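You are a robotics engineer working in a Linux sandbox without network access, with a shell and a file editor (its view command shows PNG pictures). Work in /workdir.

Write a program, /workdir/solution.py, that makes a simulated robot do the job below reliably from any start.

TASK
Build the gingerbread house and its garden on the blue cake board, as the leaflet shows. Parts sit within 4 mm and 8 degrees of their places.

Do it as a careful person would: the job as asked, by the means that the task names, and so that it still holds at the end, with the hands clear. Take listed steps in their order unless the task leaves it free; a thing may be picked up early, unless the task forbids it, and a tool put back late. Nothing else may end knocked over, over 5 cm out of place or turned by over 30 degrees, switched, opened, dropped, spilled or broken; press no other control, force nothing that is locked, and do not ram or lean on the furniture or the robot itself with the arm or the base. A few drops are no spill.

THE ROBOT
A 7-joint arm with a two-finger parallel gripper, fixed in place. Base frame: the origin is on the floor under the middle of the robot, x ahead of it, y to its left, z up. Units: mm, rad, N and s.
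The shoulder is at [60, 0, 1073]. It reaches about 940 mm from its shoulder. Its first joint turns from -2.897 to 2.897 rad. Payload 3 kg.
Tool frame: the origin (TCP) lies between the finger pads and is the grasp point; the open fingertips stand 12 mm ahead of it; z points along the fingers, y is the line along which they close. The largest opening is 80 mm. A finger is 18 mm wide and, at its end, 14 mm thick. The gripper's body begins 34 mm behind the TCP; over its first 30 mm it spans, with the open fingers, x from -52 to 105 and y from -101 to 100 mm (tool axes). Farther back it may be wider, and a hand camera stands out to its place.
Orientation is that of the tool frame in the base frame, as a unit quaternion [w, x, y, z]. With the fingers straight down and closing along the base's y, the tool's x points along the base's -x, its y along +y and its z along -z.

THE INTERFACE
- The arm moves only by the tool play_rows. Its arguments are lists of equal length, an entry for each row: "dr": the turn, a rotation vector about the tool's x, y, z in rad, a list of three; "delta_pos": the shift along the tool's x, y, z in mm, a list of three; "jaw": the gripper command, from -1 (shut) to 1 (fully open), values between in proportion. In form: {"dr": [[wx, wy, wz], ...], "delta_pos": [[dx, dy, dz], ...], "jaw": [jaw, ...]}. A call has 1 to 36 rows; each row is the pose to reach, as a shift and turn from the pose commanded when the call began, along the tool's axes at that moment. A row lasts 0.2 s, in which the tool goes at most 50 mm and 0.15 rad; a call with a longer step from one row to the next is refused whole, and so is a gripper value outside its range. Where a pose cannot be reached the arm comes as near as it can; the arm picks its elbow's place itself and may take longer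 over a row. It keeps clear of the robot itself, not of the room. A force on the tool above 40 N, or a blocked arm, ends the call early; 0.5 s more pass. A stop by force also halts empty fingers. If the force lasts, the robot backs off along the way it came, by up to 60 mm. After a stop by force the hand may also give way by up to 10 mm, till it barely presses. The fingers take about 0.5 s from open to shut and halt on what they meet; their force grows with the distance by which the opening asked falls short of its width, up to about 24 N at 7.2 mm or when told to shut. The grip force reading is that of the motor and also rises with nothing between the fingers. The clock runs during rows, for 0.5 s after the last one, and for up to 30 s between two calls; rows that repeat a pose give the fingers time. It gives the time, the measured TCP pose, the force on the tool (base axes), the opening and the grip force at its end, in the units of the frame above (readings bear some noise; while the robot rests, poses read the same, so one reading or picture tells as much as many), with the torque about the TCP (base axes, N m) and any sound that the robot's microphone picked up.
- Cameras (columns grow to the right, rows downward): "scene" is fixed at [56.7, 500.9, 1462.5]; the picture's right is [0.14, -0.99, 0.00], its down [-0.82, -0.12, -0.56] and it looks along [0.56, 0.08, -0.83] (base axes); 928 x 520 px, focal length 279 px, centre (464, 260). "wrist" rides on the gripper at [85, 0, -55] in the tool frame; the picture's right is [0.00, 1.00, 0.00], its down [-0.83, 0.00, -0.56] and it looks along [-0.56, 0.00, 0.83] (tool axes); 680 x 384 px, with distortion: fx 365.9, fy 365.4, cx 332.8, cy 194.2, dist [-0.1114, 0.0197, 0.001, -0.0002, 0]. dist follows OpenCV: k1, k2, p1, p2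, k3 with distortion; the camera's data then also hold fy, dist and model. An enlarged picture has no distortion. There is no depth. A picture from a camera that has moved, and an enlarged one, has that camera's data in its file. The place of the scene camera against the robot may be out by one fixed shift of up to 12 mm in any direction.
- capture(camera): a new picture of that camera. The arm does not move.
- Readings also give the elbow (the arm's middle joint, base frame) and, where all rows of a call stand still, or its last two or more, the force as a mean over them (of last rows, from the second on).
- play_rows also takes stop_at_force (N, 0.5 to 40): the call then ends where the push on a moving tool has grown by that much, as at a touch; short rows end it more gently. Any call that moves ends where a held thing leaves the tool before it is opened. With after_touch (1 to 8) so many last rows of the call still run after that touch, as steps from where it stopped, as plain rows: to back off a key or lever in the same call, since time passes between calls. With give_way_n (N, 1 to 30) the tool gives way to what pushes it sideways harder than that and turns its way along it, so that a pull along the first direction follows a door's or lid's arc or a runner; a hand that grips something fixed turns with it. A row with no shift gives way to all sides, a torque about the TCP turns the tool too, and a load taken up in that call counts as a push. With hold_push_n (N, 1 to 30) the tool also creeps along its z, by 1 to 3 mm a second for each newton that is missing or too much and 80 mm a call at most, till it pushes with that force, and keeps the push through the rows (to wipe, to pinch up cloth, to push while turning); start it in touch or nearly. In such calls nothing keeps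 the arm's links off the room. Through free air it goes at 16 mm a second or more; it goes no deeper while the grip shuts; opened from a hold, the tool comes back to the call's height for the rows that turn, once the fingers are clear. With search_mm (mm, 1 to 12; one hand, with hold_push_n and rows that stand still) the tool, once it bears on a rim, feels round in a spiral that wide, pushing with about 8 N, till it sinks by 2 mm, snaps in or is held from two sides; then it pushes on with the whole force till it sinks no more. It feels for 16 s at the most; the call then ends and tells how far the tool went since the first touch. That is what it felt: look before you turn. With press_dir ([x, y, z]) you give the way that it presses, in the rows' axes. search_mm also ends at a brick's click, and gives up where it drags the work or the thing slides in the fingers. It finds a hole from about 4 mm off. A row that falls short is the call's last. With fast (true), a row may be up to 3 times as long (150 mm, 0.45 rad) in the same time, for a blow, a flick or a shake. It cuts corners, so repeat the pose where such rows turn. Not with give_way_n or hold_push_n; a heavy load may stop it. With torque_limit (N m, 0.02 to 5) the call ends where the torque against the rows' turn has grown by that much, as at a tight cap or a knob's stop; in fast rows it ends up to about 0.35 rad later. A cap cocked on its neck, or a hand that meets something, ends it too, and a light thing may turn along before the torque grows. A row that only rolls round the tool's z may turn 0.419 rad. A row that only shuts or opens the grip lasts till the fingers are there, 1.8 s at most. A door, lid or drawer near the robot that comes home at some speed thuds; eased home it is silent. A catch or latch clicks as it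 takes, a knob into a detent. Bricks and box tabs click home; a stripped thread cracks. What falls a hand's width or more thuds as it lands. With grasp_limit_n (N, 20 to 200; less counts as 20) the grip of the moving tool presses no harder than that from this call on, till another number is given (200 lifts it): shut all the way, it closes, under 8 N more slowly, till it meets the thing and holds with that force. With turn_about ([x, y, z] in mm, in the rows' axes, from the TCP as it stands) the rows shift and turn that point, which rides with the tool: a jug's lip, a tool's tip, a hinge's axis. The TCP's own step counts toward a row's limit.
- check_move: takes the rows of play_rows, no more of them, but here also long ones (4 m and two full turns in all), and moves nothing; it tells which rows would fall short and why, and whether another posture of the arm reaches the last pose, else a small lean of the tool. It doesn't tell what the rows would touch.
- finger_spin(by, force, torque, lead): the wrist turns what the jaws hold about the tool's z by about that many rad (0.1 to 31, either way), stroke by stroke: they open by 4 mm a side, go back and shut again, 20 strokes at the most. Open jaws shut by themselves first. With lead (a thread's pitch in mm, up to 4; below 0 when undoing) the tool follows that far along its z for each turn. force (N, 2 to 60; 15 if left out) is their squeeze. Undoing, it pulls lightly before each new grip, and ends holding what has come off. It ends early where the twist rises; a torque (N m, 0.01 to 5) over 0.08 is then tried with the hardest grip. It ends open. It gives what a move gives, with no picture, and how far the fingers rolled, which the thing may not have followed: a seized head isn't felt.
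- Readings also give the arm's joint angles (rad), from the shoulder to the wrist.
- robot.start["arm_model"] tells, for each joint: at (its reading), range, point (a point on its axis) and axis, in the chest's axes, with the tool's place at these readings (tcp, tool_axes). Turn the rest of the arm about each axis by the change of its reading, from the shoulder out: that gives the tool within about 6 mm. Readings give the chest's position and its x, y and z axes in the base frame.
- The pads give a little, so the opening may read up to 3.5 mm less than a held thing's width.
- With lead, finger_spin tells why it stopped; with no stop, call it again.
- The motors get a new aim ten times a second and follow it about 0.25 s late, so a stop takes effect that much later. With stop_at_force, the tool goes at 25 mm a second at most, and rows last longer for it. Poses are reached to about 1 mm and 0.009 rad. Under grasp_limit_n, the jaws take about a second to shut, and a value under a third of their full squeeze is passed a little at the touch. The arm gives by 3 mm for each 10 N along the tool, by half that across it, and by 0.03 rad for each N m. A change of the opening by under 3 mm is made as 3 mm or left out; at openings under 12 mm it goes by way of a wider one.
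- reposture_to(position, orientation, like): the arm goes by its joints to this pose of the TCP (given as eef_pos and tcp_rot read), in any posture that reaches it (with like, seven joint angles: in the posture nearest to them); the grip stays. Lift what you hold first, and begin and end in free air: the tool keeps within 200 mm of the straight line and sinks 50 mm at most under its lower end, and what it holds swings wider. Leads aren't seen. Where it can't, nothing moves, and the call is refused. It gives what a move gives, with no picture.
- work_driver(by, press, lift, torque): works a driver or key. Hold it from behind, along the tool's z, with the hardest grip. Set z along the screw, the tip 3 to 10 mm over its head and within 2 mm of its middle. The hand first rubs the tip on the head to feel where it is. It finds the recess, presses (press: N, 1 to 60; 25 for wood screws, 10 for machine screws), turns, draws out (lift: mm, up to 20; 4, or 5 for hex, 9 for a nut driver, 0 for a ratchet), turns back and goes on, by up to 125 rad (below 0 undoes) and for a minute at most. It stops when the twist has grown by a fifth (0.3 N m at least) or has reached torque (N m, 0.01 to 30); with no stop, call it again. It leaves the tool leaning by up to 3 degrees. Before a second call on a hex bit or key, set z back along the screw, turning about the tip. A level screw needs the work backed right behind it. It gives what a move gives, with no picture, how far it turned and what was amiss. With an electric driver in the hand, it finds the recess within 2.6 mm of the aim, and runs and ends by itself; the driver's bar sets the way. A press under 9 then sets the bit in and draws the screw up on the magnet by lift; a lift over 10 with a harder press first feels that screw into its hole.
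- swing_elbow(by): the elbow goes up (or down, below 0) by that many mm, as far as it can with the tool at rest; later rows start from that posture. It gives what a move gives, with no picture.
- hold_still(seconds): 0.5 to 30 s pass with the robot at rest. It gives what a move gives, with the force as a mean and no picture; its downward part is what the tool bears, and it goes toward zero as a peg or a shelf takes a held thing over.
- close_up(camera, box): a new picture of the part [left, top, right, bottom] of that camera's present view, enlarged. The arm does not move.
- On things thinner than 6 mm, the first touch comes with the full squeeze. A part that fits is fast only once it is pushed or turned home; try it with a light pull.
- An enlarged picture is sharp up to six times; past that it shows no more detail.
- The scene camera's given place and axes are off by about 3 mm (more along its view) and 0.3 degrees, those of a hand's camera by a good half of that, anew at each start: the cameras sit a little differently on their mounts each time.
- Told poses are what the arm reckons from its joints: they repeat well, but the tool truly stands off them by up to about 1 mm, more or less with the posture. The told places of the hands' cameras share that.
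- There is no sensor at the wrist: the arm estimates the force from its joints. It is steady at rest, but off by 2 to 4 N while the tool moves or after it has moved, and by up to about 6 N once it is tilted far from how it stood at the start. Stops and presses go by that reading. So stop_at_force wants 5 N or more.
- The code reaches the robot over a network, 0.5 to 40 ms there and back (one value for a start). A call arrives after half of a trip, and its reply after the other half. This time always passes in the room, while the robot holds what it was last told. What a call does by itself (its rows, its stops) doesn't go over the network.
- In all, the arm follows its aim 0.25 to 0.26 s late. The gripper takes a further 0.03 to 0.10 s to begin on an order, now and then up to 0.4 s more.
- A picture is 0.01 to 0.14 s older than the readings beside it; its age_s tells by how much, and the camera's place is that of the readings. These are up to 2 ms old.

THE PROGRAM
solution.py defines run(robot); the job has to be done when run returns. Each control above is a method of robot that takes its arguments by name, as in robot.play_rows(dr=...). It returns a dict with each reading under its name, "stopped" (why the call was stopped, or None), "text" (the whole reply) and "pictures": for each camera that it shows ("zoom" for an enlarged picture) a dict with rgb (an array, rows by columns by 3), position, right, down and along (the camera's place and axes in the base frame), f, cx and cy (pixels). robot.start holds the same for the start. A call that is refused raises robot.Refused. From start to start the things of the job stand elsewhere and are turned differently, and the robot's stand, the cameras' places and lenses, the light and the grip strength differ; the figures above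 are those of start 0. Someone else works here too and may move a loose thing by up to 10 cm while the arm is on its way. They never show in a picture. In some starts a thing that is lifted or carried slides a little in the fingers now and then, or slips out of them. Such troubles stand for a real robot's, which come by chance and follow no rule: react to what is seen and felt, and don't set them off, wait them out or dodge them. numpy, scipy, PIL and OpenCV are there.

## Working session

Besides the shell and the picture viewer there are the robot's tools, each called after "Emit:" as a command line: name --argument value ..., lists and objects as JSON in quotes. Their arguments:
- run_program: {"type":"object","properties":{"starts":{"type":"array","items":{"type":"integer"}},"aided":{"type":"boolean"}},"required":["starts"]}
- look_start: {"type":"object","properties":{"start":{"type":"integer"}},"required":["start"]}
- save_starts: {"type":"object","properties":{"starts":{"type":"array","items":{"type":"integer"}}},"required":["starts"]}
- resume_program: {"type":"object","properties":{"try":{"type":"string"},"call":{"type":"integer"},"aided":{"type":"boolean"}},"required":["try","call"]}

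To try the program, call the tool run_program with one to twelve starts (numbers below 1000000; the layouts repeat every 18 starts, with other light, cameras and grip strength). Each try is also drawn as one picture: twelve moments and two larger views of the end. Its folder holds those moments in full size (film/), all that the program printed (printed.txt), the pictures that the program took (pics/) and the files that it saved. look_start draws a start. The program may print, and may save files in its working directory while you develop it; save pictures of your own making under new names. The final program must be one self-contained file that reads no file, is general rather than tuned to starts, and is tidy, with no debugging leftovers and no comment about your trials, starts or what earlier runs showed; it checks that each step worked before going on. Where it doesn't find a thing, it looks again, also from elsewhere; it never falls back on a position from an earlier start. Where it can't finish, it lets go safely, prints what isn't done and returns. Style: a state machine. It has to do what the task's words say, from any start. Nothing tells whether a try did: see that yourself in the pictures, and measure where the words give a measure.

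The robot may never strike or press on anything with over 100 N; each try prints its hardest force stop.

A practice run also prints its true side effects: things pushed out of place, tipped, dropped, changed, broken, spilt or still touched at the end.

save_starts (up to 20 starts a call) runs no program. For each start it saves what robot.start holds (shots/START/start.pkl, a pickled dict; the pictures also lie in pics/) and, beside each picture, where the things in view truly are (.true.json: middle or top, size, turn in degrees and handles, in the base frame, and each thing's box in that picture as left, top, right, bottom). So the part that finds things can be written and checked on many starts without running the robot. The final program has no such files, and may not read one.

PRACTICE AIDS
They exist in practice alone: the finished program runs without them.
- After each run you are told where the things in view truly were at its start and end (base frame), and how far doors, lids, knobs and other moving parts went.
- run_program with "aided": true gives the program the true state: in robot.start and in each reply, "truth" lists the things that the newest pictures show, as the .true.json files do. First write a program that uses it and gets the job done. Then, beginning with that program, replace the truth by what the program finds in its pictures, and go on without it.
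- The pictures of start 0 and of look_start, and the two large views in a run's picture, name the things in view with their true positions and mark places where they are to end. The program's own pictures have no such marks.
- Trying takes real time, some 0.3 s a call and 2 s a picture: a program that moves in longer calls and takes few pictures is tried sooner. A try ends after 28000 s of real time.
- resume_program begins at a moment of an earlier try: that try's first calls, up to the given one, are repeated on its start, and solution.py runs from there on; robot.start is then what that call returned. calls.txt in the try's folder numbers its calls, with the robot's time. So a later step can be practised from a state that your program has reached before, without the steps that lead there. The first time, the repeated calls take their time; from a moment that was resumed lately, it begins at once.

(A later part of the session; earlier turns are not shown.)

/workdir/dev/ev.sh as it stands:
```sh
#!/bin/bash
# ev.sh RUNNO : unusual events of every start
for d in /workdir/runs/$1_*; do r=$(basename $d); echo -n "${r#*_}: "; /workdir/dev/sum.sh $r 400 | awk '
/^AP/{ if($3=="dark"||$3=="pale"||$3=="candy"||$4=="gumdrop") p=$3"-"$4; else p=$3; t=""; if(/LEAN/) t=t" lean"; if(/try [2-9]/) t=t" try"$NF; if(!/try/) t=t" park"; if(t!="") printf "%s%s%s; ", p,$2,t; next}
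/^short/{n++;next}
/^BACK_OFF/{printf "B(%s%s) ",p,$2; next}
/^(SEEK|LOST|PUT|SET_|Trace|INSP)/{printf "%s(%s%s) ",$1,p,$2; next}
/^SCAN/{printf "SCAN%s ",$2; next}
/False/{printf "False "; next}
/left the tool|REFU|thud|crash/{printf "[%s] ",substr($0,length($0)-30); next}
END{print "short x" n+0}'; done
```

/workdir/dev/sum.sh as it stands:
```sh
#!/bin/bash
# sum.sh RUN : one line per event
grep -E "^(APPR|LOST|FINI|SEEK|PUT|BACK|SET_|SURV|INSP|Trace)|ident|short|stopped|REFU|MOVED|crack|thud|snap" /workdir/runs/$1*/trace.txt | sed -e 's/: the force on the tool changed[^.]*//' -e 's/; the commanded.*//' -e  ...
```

Emit:
run_program --starts '[235,236,237,238,239,240,241,242,243,244,245,250]' --aided true

```text
start 235: the program ran to its end; ended at 1285 s after 827 calls; force stops 0; side effects: none; picture: runs/047_start235/film.png
truly, at the start (base frame, mm): cake board middle [573.0, 422.0, 754.0], turned -43.0 degrees; gingerbread gable middle [399.0, 647.0, 802.0], turned -44.0 degrees; gingerbread wall middle [308.0, 661.0, 779.0], turned -44.0 degrees; gingerbread roof middle [779.0, 256.0, 757.0], turned -52.0 degrees; dark tree biscuit middle [217.0, 601.0, 785.0], turned -44.0 degrees; pale tree biscuit middle [254.0, 640.0, 789.0], turned -44.0 degrees; fence wafer middle [180.0, 563.0, 767.0], turned -44.0 degrees; candy stick middle [339.0, 485.0, 778.0], turned -44.0 degrees; gingerbread gable middle [407.0, 713.0, 802.0], turned -44.0 degrees; gingerbread wall middle [389.0, 584.0, 779.0], turned -44.0 degrees; gingerbread roof middle [847.0, 170.0, 757.0], turned -52.0 degrees; dark tree biscuit middle [282.0, 539.0, 785.0], turned -44.0 degrees; pale tree biscuit middle [319.0, 577.0, 789.0], turned -44.0 degrees; fence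 wafer middle [246.0, 501.0, 767.0], turned -44.0 degrees; candy stick middle [375.0, 524.0, 778.0], turned -44.0 degrees; chocolate door middle [302.0, 447.0, 773.0], turned -44.0 degrees
truly, at the end (base frame, mm): cake board middle [573.0, 422.0, 754.0], turned -43.0 degrees; gingerbread gable middle [572.0, 421.0, 806.0], turned -43.0 degrees; gingerbread wall middle [564.0, 488.0, 783.0], turned -133.0 degrees; gingerbread roof middle [632.0, 424.0, 843.0], turned -43.0 degrees; dark tree biscuit middle [478.0, 478.0, 789.0], turned 47.0 degrees; pale tree biscuit middle [478.0, 478.0, 793.0], turned 137.0 degrees; fence wafer middle [567.0, 302.0, 771.0], turned 137.0 degrees; candy stick middle [528.0, 339.0, 782.0], turned -65.0 degrees; gingerbread gable middle [629.0, 482.0, 806.0], turned -43.0 degrees; gingerbread roof middle [571.0, 481.0, 843.0], turned 137.0 degrees; dark tree biscuit middle [634.0, 331.0, 789.0], turned -133.0 degrees; pale tree biscuit middle [635.0, 331.0, 793.0], turned 137.0 degrees; fence wafer middle [453.0, 409.0, 771.0], turned 137.0 degrees; candy stick middle [493.0, 372.0, 782.0], turned 139.0 degrees; chocolate door middle [558.0, 407.0, 777.0], turned 137.0 degrees; biscuit chimney middle [602.0, 453.0, 877.0], turned 137.0 degrees
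The house and its garden are built.
real 2950 s, sim 1285 s, calls 827

start 236: the program ran to its end; ended at 1439 s after 902 calls; force stops 0; side effects: none; picture: runs/047_start236/film.png
truly, at the start (base frame, mm): cake board middle [502.0, 350.0, 754.0], turned -53.0 degrees; gingerbread gable middle [330.0, 578.0, 802.0], turned -48.0 degrees; gingerbread wall middle [239.0, 598.0, 779.0], turned -48.0 degrees; gingerbread roof middle [718.0, 219.0, 757.0], turned -43.0 degrees; dark tree biscuit middle [145.0, 544.0, 785.0], turned -48.0 degrees; pale tree biscuit middle [184.0, 580.0, 789.0], turned -48.0 degrees; fence wafer middle [106.0, 508.0, 767.0], turned -48.0 degrees; candy stick middle [259.0, 420.0, 778.0], turned -48.0 degrees; gingerbread gable middle [342.0, 643.0, 802.0], turned -48.0 degrees; gingerbread wall middle [315.0, 515.0, 779.0], turned -48.0 degrees; gingerbread roof middle [798.0, 144.0, 757.0], turned -43.0 degrees; dark tree biscuit middle [206.0, 478.0, 785.0], turned -48.0 degrees; pale tree biscuit middle [245.0, 513.0, 789.0], turned -48.0 degrees; fence wafer middle [167.0, 442.0, 767.0], turned -48.0 degrees; candy stick middle [298.0, 456.0, 778.0], turned -48.0 degrees; chocolate door middle [219.0, 384.0, 773.0], turned -48.0 degrees
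truly, at the end (base frame, mm): cake board middle [502.0, 350.0, 754.0], turned -53.0 degrees; gingerbread gable middle [501.0, 349.0, 806.0], turned -53.0 degrees; gingerbread roof middle [559.0, 341.0, 843.0], turned -53.0 degrees; dark tree biscuit middle [547.0, 250.0, 789.0], turned -143.0 degrees; pale tree biscuit middle [416.0, 420.0, 793.0], turned 127.0 degrees; fence wafer middle [382.0, 357.0, 771.0], turned 127.0 degrees; candy stick middle [414.0, 313.0, 782.0], turned 61.0 degrees; gingerbread gable middle [567.0, 400.0, 806.0], turned -53.0 degrees; gingerbread wall middle [566.0, 333.0, 783.0], turned -143.0 degrees; gingerbread roof middle [509.0, 408.0, 843.0], turned 127.0 degrees; dark tree biscuit middle [417.0, 420.0, 789.0], turned 37.0 degrees; pale tree biscuit middle [547.0, 249.0, 793.0], turned 127.0 degrees; fence wafer middle [476.0, 232.0, 771.0], turned 127.0 degrees; candy stick middle [443.0, 275.0, 782.0], turned -143.0 degrees; chocolate door middle [485.0, 337.0, 777.0], turned 127.0 degrees; biscuit chimney middle [534.0, 374.0, 877.0], turned 127.0 degrees
The house and its garden are built.
real 3130 s, sim 1439 s, calls 902

start 237: the program ran to its end; ended at 1255 s after 789 calls; force stops 0; side effects: none; picture: runs/047_start237/film.png
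truly, at the start (base frame, mm): cake board middle [477.0, 347.0, 754.0], turned -44.0 degrees; gingerbread gable middle [325.0, 592.0, 802.0], turned -44.0 degrees; gingerbread wall middle [233.0, 607.0, 779.0], turned -44.0 degrees; gingerbread roof middle [706.0, 198.0, 757.0], turned -50.0 degrees; dark tree biscuit middle [142.0, 548.0, 785.0], turned -44.0 degrees; pale tree biscuit middle [179.0, 586.0, 789.0], turned -44.0 degrees; fence wafer middle [105.0, 510.0, 767.0], turned -44.0 degrees; candy stick middle [263.0, 431.0, 778.0], turned -44.0 degrees; gingerbread gable middle [333.0, 658.0, 802.0], turned -44.0 degrees; gingerbread wall middle [314.0, 529.0, 779.0], turned -44.0 degrees; gingerbread roof middle [777.0, 114.0, 757.0], turned -50.0 degrees; dark tree biscuit middle [207.0, 485.0, 785.0], turned -44.0 degrees; pale tree biscuit middle [244.0, 523.0, 789.0], turned -44.0 degrees; fence wafer middle [170.0, 447.0, 767.0], turned -44.0 degrees; candy stick middle [300.0, 469.0, 778.0], turned -44.0 degrees; chocolate door middle [226.0, 393.0, 773.0], turned -44.0 degrees
truly, at the end (base frame, mm): cake board middle [477.0, 347.0, 754.0], turned -44.0 degrees; gingerbread gable middle [476.0, 346.0, 806.0], turned -44.0 degrees; gingerbread wall middle [468.0, 412.0, 783.0], turned -134.0 degrees; gingerbread roof middle [535.0, 347.0, 843.0], turned -44.0 degrees; dark tree biscuit middle [537.0, 255.0, 789.0], turned -134.0 degrees; pale tree biscuit middle [536.0, 255.0, 793.0], turned 136.0 degrees; fence wafer middle [469.0, 227.0, 771.0], turned 136.0 degrees; candy stick middle [396.0, 298.0, 782.0], turned 114.0 degrees; gingerbread gable middle [534.0, 406.0, 806.0], turned -44.0 degrees; gingerbread roof middle [475.0, 405.0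, 843.0], turned 136.0 degrees; dark tree biscuit middle [383.0, 404.0, 789.0], turned 46.0 degrees; pale tree biscuit middle [383.0, 404.0, 793.0], turned 136.0 degrees; fence wafer middle [357.0, 336.0, 771.0], turned 136.0 degrees; candy stick middle [431.0, 264.0, 782.0], turned -88.0 degrees; chocolate door middle [462.0, 332.0, 777.0], turned 136.0 degrees; biscuit chimney middle [505.0, 376.0, 877.0], turned -44.0 degrees
The house and its garden are built.
real 2882 s, sim 1255 s, calls 789

start 238: the program ran to its end; ended at 1242 s after 810 calls; force stops 0; side effects: none; picture: runs/047_start238/film.png
truly, at the start (base frame, mm): cake board middle [397.0, 374.0, 754.0], turned -44.0 degrees; gingerbread gable middle [260.0, 662.0, 802.0], turned -49.0 degrees; gingerbread wall middle [170.0, 685.0, 779.0], turned -49.0 degrees; gingerbread roof middle [647.0, 283.0, 757.0], turned -43.0 degrees; dark tree biscuit middle [74.0, 634.0, 785.0], turned -49.0 degrees; pale tree biscuit middle [114.0, 668.0, 789.0], turned -49.0 degrees; fence wafer middle [34.0, 599.0, 767.0], turned -49.0 degrees; candy stick middle [185.0, 507.0, 778.0], turned -49.0 degrees; gingerbread gable middle [274.0, 727.0, 802.0], turned -49.0 degrees; gingerbread wall middle [244.0, 600.0, 779.0], turned -49.0 degrees; gingerbread roof middle [727.0, 208.0, 757.0], turned -43.0 degrees; dark tree biscuit middle [133.0, 566.0, 785.0], turned -49.0 degrees; pale tree biscuit middle [173.0, 600.0, 789.0], turned -49.0 degrees; fence wafer middle [93.0, 531.0, 767.0], turned -49.0 degrees; candy stick middle [225.0, 541.0, 778.0], turned -49.0 degrees; chocolate door middle [144.0, 472.0, 773.0], turned -49.0 degrees
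truly, at the end (base frame, mm): cake board middle [397.0, 374.0, 754.0], turned -44.0 degrees; gingerbread gable middle [396.0, 373.0, 806.0], turned -44.0 degrees; gingerbread wall middle [388.0, 438.0, 783.0], turned -134.0 degrees; gingerbread roof middle [455.0, 373.0, 843.0], turned -44.0 degrees; dark tree biscuit middle [302.0, 430.0, 789.0], turned 46.0 degrees; pale tree biscuit middle [301.0, 430.0, 793.0], turned 136.0 degrees; fence wafer middle [276.0, 362.0, 771.0], turned 136.0 degrees; candy stick middle [350.0, 291.0, 782.0], turned 159.0 degrees; gingerbread gable middle [454.0, 433.0, 806.0], turned -44.0 degrees; gingerbread wall middle [461.0, 366.0, 783.0], turned -134.0 degrees; gingerbread roof middle [395.0, 432.0, 843.0], turned 136.0 degrees; dark tree biscuit middle [456.0, 281.0, 789.0], turned -134.0 degrees; pale tree biscuit middle [456.0, 282.0, 793.0], turned 136.0 degrees; fence wafer middle [389.0, 253.0, 771.0], turned 136.0 degrees; candy stick middle [316.0, 324.0, 782.0], turned 0.0 degrees; chocolate door middle [381.0, 358.0, 777.0], turned 136.0 degrees
The house and its garden are built.
real 2856 s, sim 1242 s, calls 810

start 239: the program ran to its end; ended at 1577 s after 934 calls; force stops 0; side effects: house fence0 broken; picture: runs/047_start239/film.png
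truly, at the start (base frame, mm): cake board middle [506.0, 340.0, 754.0], turned -39.0 degrees; gingerbread gable middle [330.0, 578.0, 802.0], turned -45.0 degrees; gingerbread wall middle [239.0, 594.0, 779.0], turned -45.0 degrees; gingerbread roof middle [710.0, 194.0, 757.0], turned -48.0 degrees; dark tree biscuit middle [147.0, 536.0, 785.0], turned -45.0 degrees; pale tree biscuit middle [185.0, 573.0, 789.0], turned -45.0 degrees; fence wafer middle [110.0, 499.0, 767.0], turned -45.0 degrees; candy stick middle [266.0, 417.0, 778.0], turned -45.0 degrees; gingerbread gable middle [339.0, 643.0, 802.0], turned -45.0 degrees; gingerbread wall middle [318.0, 515.0, 779.0], turned -45.0 degrees; gingerbread roof middle [783.0, 112.0, 757.0], turned -48.0 degrees; dark tree biscuit middle [211.0, 472.0, 785.0], turned -45.0 degrees; pale tree biscuit middle [248.0, 510.0, 789.0], turned -45.0 degrees; fence wafer middle [173.0, 435.0, 767.0], turned -45.0 degrees; candy stick middle [303.0, 455.0, 778.0], turned -45.0 degrees; chocolate door middle [228.0, 380.0, 773.0], turned -45.0 degrees
truly, at the end (base frame, mm): cake board middle [506.0, 340.0, 754.0], turned -39.0 degrees; gingerbread gable middle [505.0, 338.0, 806.0], turned -39.0 degrees; gingerbread wall middle [491.0, 404.0, 783.0], turned -129.0 degrees; gingerbread roof middle [564.0, 344.0, 843.0], turned -39.0 degrees; dark tree biscuit middle [573.0, 252.0, 789.0], turned -130.0 degrees; pale tree biscuit middle [407.0, 387.0, 793.0], turned 141.0 degrees; fence wafer middle [-11949.0, 282.0, -59983.0], turned -40.0 degrees; candy stick middle [265.0, 417.0, 778.0], turned -45.0 degrees; gingerbread gable middle [558.0, 403.0, 806.0], turned -40.0 degrees; gingerbread roof middle [499.0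, 397.0, 843.0], turned 141.0 degrees; dark tree biscuit middle [407.0, 387.0, 789.0], turned 51.0 degrees; pale tree biscuit middle [572.0, 252.0, 793.0], turned 140.0 degrees; fence wafer middle [508.0, 219.0, 771.0], turned 141.0 degrees; candy stick middle [303.0, 455.0, 778.0], turned -45.0 degrees; chocolate door middle [492.0, 323.0, 777.0], turned 141.0 degrees; biscuit chimney middle [532.0, 371.0, 877.0], turned -39.0 degrees
Not done: fence, candy stick, candy stick
real 3352 s, sim 1577 s, calls 934

start 240: the program ran to its end; ended at 1329 s after 850 calls; force stops 0; side effects: none; picture: runs/047_start240/film.png
truly, at the start (base frame, mm): cake board middle [476.0, 472.0, 754.0], turned -47.0 degrees; gingerbread gable middle [331.0, 740.0, 802.0], turned -42.0 degrees; gingerbread wall middle [239.0, 751.0, 779.0], turned -42.0 degrees; gingerbread roof middle [708.0, 345.0, 757.0], turned -43.0 degrees; dark tree biscuit middle [151.0, 687.0, 785.0], turned -42.0 degrees; pale tree biscuit middle [186.0, 727.0, 789.0], turned -42.0 degrees; fence wafer middle [115.0, 648.0, 767.0], turned -42.0 degrees; candy stick middle [276.0, 576.0, 778.0], turned -42.0 degrees; gingerbread gable middle [336.0, 806.0, 802.0], turned -42.0 degrees; gingerbread wall middle [323.0, 676.0, 779.0], turned -42.0 degrees; gingerbread roof middle [789.0, 270.0, 757.0], turned -43.0 degrees; dark tree biscuit middle [218.0, 628.0, 785.0], turned -42.0 degrees; pale tree biscuit middle [253.0, 667.0, 789.0], turned -42.0 degrees; fence wafer middle [183.0, 588.0, 767.0], turned -42.0 degrees; candy stick middle [311.0, 615.0, 778.0], turned -42.0 degrees; chocolate door middle [241.0, 536.0, 773.0], turned -42.0 degrees
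truly, at the end (base frame, mm): cake board middle [476.0, 472.0, 754.0], turned -47.0 degrees; gingerbread gable middle [475.0, 471.0, 806.0], turned -47.0 degrees; gingerbread roof middle [535.0, 469.0, 843.0], turned -47.0 degrees; dark tree biscuit middle [385.0, 534.0, 789.0], turned 43.0 degrees; pale tree biscuit middle [386.0, 534.0, 793.0], turned -46.0 degrees; fence wafer middle [461.0, 353.0, 771.0], turned 132.0 degrees; candy stick middle [424.0, 392.0, 782.0], turned -144.0 degrees; gingerbread gable middle [536.0, 527.0, 806.0], turned -47.0 degrees; gingerbread roof middle [478.0, 530.0, 843.0], turned 133.0 degrees; dark tree biscuit middle [530.0, 376.0, 789.0], turned -138.0 degrees; pale tree biscuit middle [530.0, 376.0, 793.0], turned -48.0 degrees; fence wafer middle [356.0, 467.0, 771.0], turned -47.0 degrees; candy stick middle [392.0, 427.0, 782.0], turned 110.0 degrees; chocolate door middle [460.0, 457.0, 777.0], turned 133.0 degrees; biscuit chimney middle [506.0, 500.0, 877.0], turned 133.0 degrees; gumdrop middle [407.0, 471.0, 765.0], turned -128.0 degrees
The house and its garden are built.
real 2975 s, sim 1329 s, calls 850

start 241: the program ran to its end; ended at 1261 s after 815 calls; force stops 0; side effects: none; picture: runs/047_start241/film.png
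truly, at the start (base frame, mm): cake board middle [491.0, 336.0, 754.0], turned -45.0 degrees; gingerbread gable middle [324.0, 587.0, 802.0], turned -49.0 degrees; gingerbread wall middle [234.0, 610.0, 779.0], turned -49.0 degrees; gingerbread roof middle [736.0, 202.0, 757.0], turned -50.0 degrees; dark tree biscuit middle [138.0, 559.0, 785.0], turned -49.0 degrees; pale tree biscuit middle [178.0, 594.0, 789.0], turned -49.0 degrees; fence wafer middle [98.0, 524.0, 767.0], turned -49.0 degrees; candy stick middle [248.0, 432.0, 778.0], turned -49.0 degrees; gingerbread gable middle [338.0, 652.0, 802.0], turned -49.0 degrees; gingerbread wall middle [307.0, 526.0, 779.0], turned -49.0 degrees; gingerbread roof middle [807.0, 118.0, 757.0], turned -50.0 degrees; dark tree biscuit middle [197.0, 491.0, 785.0], turned -49.0 degrees; pale tree biscuit middle [237.0, 526.0, 789.0], turned -49.0 degrees; fence wafer middle [157.0, 456.0, 767.0], turned -49.0 degrees; candy stick middle [288.0, 467.0, 778.0], turned -49.0 degrees; chocolate door middle [208.0, 397.0, 773.0], turned -49.0 degrees
truly, at the end (base frame, mm): cake board middle [491.0, 336.0, 754.0], turned -45.0 degrees; gingerbread gable middle [490.0, 335.0, 806.0], turned -45.0 degrees; gingerbread wall middle [484.0, 402.0, 783.0], turned -135.0 degrees; gingerbread roof middle [550.0, 336.0, 843.0], turned -45.0 degrees; dark tree biscuit middle [549.0, 243.0, 789.0], turned -135.0 degrees; pale tree biscuit middle [399.0, 394.0, 793.0], turned 136.0 degrees; fence wafer middle [481.0, 216.0, 771.0], turned 135.0 degrees; candy stick middle [443.0, 254.0, 782.0], turned -136.0 degrees; gingerbread gable middle [549.0, 394.0, 806.0], turned -45.0 degrees; gingerbread roof middle [491.0, 395.0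, 843.0], turned 135.0 degrees; dark tree biscuit middle [398.0, 394.0, 789.0], turned 45.0 degrees; pale tree biscuit middle [548.0, 243.0, 793.0], turned 135.0 degrees; fence wafer middle [371.0, 327.0, 771.0], turned 135.0 degrees; candy stick middle [409.0, 288.0, 782.0], turned -90.0 degrees; chocolate door middle [477.0, 321.0, 777.0], turned 135.0 degrees; biscuit chimney middle [520.0, 365.0, 877.0], turned 135.0 degrees
The house and its garden are built.
real 2870 s, sim 1261 s, calls 815

start 242: the program ran to its end; ended at 1294 s after 830 calls; force stops 0; side effects: none; picture: runs/047_start242/film.png
truly, at the start (base frame, mm): cake board middle [464.0, 373.0, 754.0], turned 133.0 degrees; gingerbread gable middle [286.0, 636.0, 802.0], turned -38.0 degrees; gingerbread wall middle [194.0, 641.0, 779.0], turned -38.0 degrees; gingerbread roof middle [690.0, 232.0, 757.0], turned -51.0 degrees; dark tree biscuit middle [109.0, 573.0, 785.0], turned -38.0 degrees; pale tree biscuit middle [142.0, 614.0, 789.0], turned -38.0 degrees; fence wafer middle [77.0, 531.0, 767.0], turned -38.0 degrees; candy stick middle [241.0, 469.0, 778.0], turned -38.0 degrees; gingerbread gable middle [288.0, 702.0, 802.0], turned -38.0 degrees; gingerbread wall middle [282.0, 572.0, 779.0], turned -38.0 degrees; gingerbread roof middle [759.0, 146.0, 757.0], turned -51.0 degrees; dark tree biscuit middle [180.0, 517.0, 785.0], turned -38.0 degrees; pale tree biscuit middle [213.0, 559.0, 789.0], turned -38.0 degrees; fence wafer middle [147.0, 475.0, 767.0], turned -38.0 degrees; candy stick middle [274.0, 510.0, 778.0], turned -38.0 degrees; chocolate door middle [209.0, 427.0, 773.0], turned -38.0 degrees
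truly, at the end (base frame, mm): cake board middle [464.0, 373.0, 754.0], turned 133.0 degrees; gingerbread gable middle [466.0, 374.0, 806.0], turned -47.0 degrees; gingerbread roof middle [406.0, 377.0, 843.0], turned 133.0 degrees; dark tree biscuit middle [555.0, 311.0, 789.0], turned -137.0 degrees; pale tree biscuit middle [410.0, 469.0, 793.0], turned -47.0 degrees; fence wafer middle [479.0, 494.0, 771.0], turned 133.0 degrees; candy stick middle [515.0, 454.0, 782.0], turned 41.0 degrees; gingerbread gable middle [404.0, 318.0, 806.0], turned -47.0 degrees; gingerbread roof middle [463.0, 315.0, 843.0], turned -47.0 degrees; dark tree biscuit middle [410.0, 469.0, 789.0], turned 43.0 degrees; pale tree biscuit middle [555.0, 312.0, 793.0], turned -47.0 degrees; fence wafer middle [585.0, 378.0, 771.0], turned 133.0 degrees; candy stick middle [548.0, 418.0, 782.0], turned 133.0 degrees; chocolate door middle [481.0, 388.0, 777.0], turned -47.0 degrees; biscuit chimney middle [434.0, 346.0, 877.0], turned -47.0 degrees; gumdrop middle [533.0, 374.0, 765.0], turned -71.0 degrees
The house and its garden are built.
real 2928 s, sim 1294 s, calls 830

start 243: the program ran to its end; ended at 1323 s after 839 calls; force stops 0; side effects: none; picture: runs/047_start243/film.png
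truly, at the start (base frame, mm): cake board middle [527.0, 301.0, 754.0], turned -45.0 degrees; gingerbread gable middle [366.0, 542.0, 802.0], turned -45.0 degrees; gingerbread wall middle [274.0, 559.0, 779.0], turned -45.0 degrees; gingerbread roof middle [752.0, 175.0, 757.0], turned -44.0 degrees; dark tree biscuit middle [182.0, 501.0, 785.0], turned -45.0 degrees; pale tree biscuit middle [220.0, 538.0, 789.0], turned -45.0 degrees; fence wafer middle [145.0, 463.0, 767.0], turned -45.0 degrees; candy stick middle [301.0, 382.0, 778.0], turned -45.0 degrees; gingerbread gable middle [375.0, 608.0, 802.0], turned -45.0 degrees; gingerbread wall middle [354.0, 479.0, 779.0], turned -45.0 degrees; gingerbread roof middle [772.0, 32.0, 757.0], turned -43.0 degrees; dark tree biscuit middle [246.0, 437.0, 785.0], turned -45.0 degrees; pale tree biscuit middle [284.0, 474.0, 789.0], turned -45.0 degrees; fence wafer middle [209.0, 400.0, 767.0], turned -45.0 degrees; candy stick middle [339.0, 419.0, 778.0], turned -45.0 degrees; chocolate door middle [264.0, 344.0, 773.0], turned -45.0 degrees
truly, at the end (base frame, mm): cake board middle [527.0, 301.0, 754.0], turned -45.0 degrees; gingerbread gable middle [525.0, 300.0, 806.0], turned -45.0 degrees; gingerbread roof middle [526.0, 359.0, 843.0], turned 135.0 degrees; dark tree biscuit middle [585.0, 207.0, 789.0], turned -135.0 degrees; pale tree biscuit middle [585.0, 207.0, 793.0], turned 134.0 degrees; fence wafer middle [517.0, 180.0, 771.0], turned 135.0 degrees; candy stick middle [479.0, 219.0, 782.0], turned -157.0 degrees; gingerbread gable middle [585.0, 359.0, 806.0], turned -45.0 degrees; gingerbread roof middle [585.0, 300.0, 843.0], turned -45.0 degrees; dark tree biscuit middle [433.0, 358.0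, 789.0], turned 45.0 degrees; pale tree biscuit middle [433.0, 358.0, 793.0], turned 135.0 degrees; fence wafer middle [406.0, 291.0, 771.0], turned 135.0 degrees; candy stick middle [445.0, 253.0, 782.0], turned -45.0 degrees; chocolate door middle [512.0, 285.0, 777.0], turned 135.0 degrees; biscuit chimney middle [555.0, 329.0, 877.0], turned -45.0 degrees; gumdrop middle [457.0, 297.0, 765.0], turned 45.0 degrees
The house and its garden are built.
real 2967 s, sim 1324 s, calls 839

start 244: the program ran to its end; ended at 1322 s after 852 calls; force stops 0; side effects: none; picture: runs/047_start244/film.png
truly, at the start (base frame, mm): cake board middle [568.0, 442.0, 754.0], turned 42.0 degrees; gingerbread gable middle [435.0, 695.0, 802.0], turned -53.0 degrees; gingerbread wall middle [347.0, 723.0, 779.0], turned -53.0 degrees; gingerbread roof middle [819.0, 305.0, 757.0], turned -46.0 degrees; dark tree biscuit middle [248.0, 679.0, 785.0], turned -53.0 degrees; pale tree biscuit middle [290.0, 711.0, 789.0], turned -53.0 degrees; fence wafer middle [205.0, 647.0, 767.0], turned -53.0 degrees; candy stick middle [349.0, 545.0, 778.0], turned -53.0 degrees; gingerbread gable middle [453.0, 758.0, 802.0], turned -53.0 degrees; gingerbread wall middle [414.0, 634.0, 779.0], turned -53.0 degrees; gingerbread roof middle [895.0, 226.0, 757.0], turned -46.0 degrees; dark tree biscuit middle [302.0, 607.0, 785.0], turned -53.0 degrees; pale tree biscuit middle [344.0, 639.0, 789.0], turned -53.0 degrees; fence wafer middle [259.0, 575.0, 767.0], turned -53.0 degrees; candy stick middle [391.0, 577.0, 778.0], turned -53.0 degrees; chocolate door middle [306.0, 513.0, 773.0], turned -53.0 degrees
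truly, at the end (base frame, mm): cake board middle [568.0, 442.0, 754.0], turned 42.0 degrees; gingerbread gable middle [514.0, 502.0, 806.0], turned -138.0 degrees; gingerbread wall middle [503.0, 438.0, 783.0], turned -48.0 degrees; gingerbread roof middle [510.0, 444.0, 843.0], turned -138.0 degrees; dark tree biscuit middle [664.0, 495.0, 789.0], turned -48.0 degrees; pale tree biscuit middle [506.0, 351.0, 793.0], turned 41.0 degrees; fence wafer middle [688.0, 426.0, 771.0], turned -138.0 degrees; candy stick middle [647.0, 389.0, 782.0], turned 19.0 degrees; gingerbread gable middle [570.0, 440.0, 806.0], turned -138.0 degrees; gingerbread roof middle [573.0, 499.0, 843.0], turned 42.0 degrees; dark tree biscuit middle [506.0, 351.0, 789.0], turned 131.0 degrees; pale tree biscuit middle [664.0, 495.0, 793.0], turned 42.0 degrees; fence wafer middle [571.0, 322.0, 771.0], turned -138.0 degrees; candy stick middle [612.0, 357.0, 782.0], turned -24.0 degrees; chocolate door middle [583.0, 426.0, 777.0], turned -138.0 degrees; biscuit chimney middle [542.0, 471.0, 877.0], turned -138.0 degrees
The house and its garden are built.
real 3003 s, sim 1322 s, calls 852

start 245: the program ran to its end; ended at 549 s after 201 calls; force stops 0; side effects: none; picture: runs/047_start245/film.png
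truly, at the start (base frame, mm): cake board middle [540.0, 401.0, 754.0], turned -42.0 degrees; gingerbread gable middle [380.0, 658.0, 802.0], turned -40.0 degrees; gingerbread wall middle [288.0, 667.0, 779.0], turned -40.0 degrees; gingerbread roof middle [801.0, 299.0, 757.0], turned -47.0 degrees; dark tree biscuit middle [201.0, 601.0, 785.0], turned -40.0 degrees; pale tree biscuit middle [236.0, 642.0, 789.0], turned -40.0 degrees; fence wafer middle [167.0, 560.0, 767.0], turned -40.0 degrees; candy stick middle [330.0, 493.0, 778.0], turned -40.0 degrees; gingerbread gable middle [384.0, 725.0, 802.0], turned -40.0 degrees; gingerbread wall middle [374.0, 595.0, 779.0], turned -40.0 degrees; gingerbread roof middle [877.0, 219.0, 757.0], turned -47.0 degrees; dark tree biscuit middle [270.0, 543.0, 785.0], turned -40.0 degrees; pale tree biscuit middle [304.0, 584.0, 789.0], turned -40.0 degrees; fence wafer middle [236.0, 502.0, 767.0], turned -40.0 degrees; candy stick middle [364.0, 533.0, 778.0], turned -40.0 degrees; chocolate door middle [296.0, 452.0, 773.0], turned -40.0 degrees
truly, at the end (base frame, mm): cake board middle [540.0, 401.0, 754.0], turned -42.0 degrees; gingerbread gable middle [532.0, 392.0, 806.0], turned -42.0 degrees; gingerbread wall middle [288.0, 667.0, 779.0], turned -40.0 degrees; gingerbread roof middle [801.0, 299.0, 757.0], turned -47.0 degrees; dark tree biscuit middle [201.0, 601.0, 785.0], turned -40.0 degrees; pale tree biscuit middle [236.0, 642.0, 789.0], turned -40.0 degrees; fence wafer middle [167.0, 560.0, 767.0], turned -40.0 degrees; candy stick middle [330.0, 493.0, 778.0], turned -40.0 degrees; gingerbread gable middle [566.0, 430.0, 788.0], turned -42.0 degrees; gingerbread wall middle [374.0, 595.0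, 779.0], turned -40.0 degrees; gingerbread roof middle [877.0, 219.0, 757.0], turned -47.0 degrees; dark tree biscuit middle [270.0, 543.0, 785.0], turned -40.0 degrees; pale tree biscuit middle [304.0, 584.0, 789.0], turned -40.0 degrees; fence wafer middle [236.0, 502.0, 767.0], turned -40.0 degrees; candy stick middle [364.0, 533.0, 778.0], turned -40.0 degrees; chocolate door middle [296.0, 452.0, 773.0], turned -40.0 degrees
Not done: gable, wall, wall, door, roof, roof, chimney, dark tree, dark tree, pale tree, pale tree, orange gumdrop, purple gumdrop, yellow gumdrop, fence, fence, candy stick, candy stick
real 1279 s, sim 549 s, calls 201

start 250: the program ran to its end; ended at 1297 s after 835 calls; force stops 0; side effects: none; picture: runs/047_start250/film.png
truly, at the start (base frame, mm): cake board middle [498.0, 461.0, 754.0], turned -46.0 degrees; gingerbread gable middle [282.0, 695.0, 802.0], turned -44.0 degrees; gingerbread wall middle [190.0, 709.0, 779.0], turned -44.0 degrees; gingerbread roof middle [698.0, 311.0, 757.0], turned -46.0 degrees; dark tree biscuit middle [100.0, 649.0, 785.0], turned -44.0 degrees; pale tree biscuit middle [136.0, 688.0, 789.0], turned -44.0 degrees; fence wafer middle [63.0, 611.0, 767.0], turned -44.0 degrees; candy stick middle [221.0, 533.0, 778.0], turned -44.0 degrees; gingerbread gable middle [290.0, 761.0, 802.0], turned -44.0 degrees; gingerbread wall middle [271.0, 632.0, 779.0], turned -44.0 degrees; gingerbread roof middle [775.0, 232.0, 757.0], turned -46.0 degrees; dark tree biscuit middle [165.0, 587.0, 785.0], turned -44.0 degrees; pale tree biscuit middle [202.0, 625.0, 789.0], turned -44.0 degrees; fence wafer middle [128.0, 549.0, 767.0], turned -44.0 degrees; candy stick middle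 [258.0, 572.0, 778.0], turned -44.0 degrees; chocolate door middle [185.0, 495.0, 773.0], turned -44.0 degrees
truly, at the end (base frame, mm): cake board middle [498.0, 461.0, 754.0], turned -46.0 degrees; gingerbread gable middle [496.0, 460.0, 806.0], turned -46.0 degrees; gingerbread wall middle [491.0, 526.0, 783.0], turned -137.0 degrees; gingerbread roof middle [555.0, 458.0, 843.0], turned -47.0 degrees; dark tree biscuit middle [405.0, 522.0, 789.0], turned 43.0 degrees; pale tree biscuit middle [405.0, 521.0, 793.0], turned -47.0 degrees; fence wafer middle [377.0, 455.0, 771.0], turned 133.0 degrees; candy stick middle [447.0, 380.0, 782.0], turned -137.0 degrees; gingerbread gable middle [557.0, 518.0, 806.0], turned -47.0 degrees; gingerbread roof middle [498.0, 519.0, 843.0], turned 133.0 degrees; dark tree biscuit middle [553.0, 367.0, 789.0], turned -136.0 degrees; pale tree biscuit middle [553.0, 367.0, 793.0], turned 133.0 degrees; fence wafer middle [484.0, 342.0, 771.0], turned 134.0 degrees; candy stick middle [414.0, 415.0, 782.0], turned 138.0 degrees; chocolate door middle [482.0, 447.0, 777.0], turned 134.0 degrees; biscuit chimney middle [527.0, 489.0, 877.0], turned -47.0 degrees
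The house and its garden are built.
real 2950 s, sim 1297 s, calls 835
```

```bash
cd /workdir; dev/ev.sh 047 | head -100; ls runs | tail -20
```

```text
start235: B(wall@121) short x0
start236: SEEK(roof@225) roof@285 try2; short x0
start237: short x0
start238: short x0
start239: LOST(fence@665) SEEK(fence@667) LOST(fence@720) SEEK(fence@722) False False False fence@778 try2; False False SEEK(fence@871) False False False False short x0
start240: gable@59 lean; LOST(fence@647) SEEK(fence@649) fence@723 try2; short x0
start241: short x0
start242: B(wall@116) short x0
start243: short x0
start244: B(gable@50) gable@75 lean; roof@236 lean; roof@275 park; roof@306 try2; B(pale-tree@495) short x1
start245: B(gable@80) [5: the held thing left the tool] LOST(gable@91) SEEK(gable@93) SEEK(gable@111) SEEK(gable@129) SEEK(gable@146) SEEK(gable@164) SEEK(gable@181) short x0
start250: short x0
044_start229
044_start230
044_start231
044_start232
044_start233
044_start234
045_start232
046_start234
047_start235
047_start236
047_start237
047_start238
047_start239
047_start240
047_start241
047_start242
047_start243
047_start244
047_start245
047_start250
```

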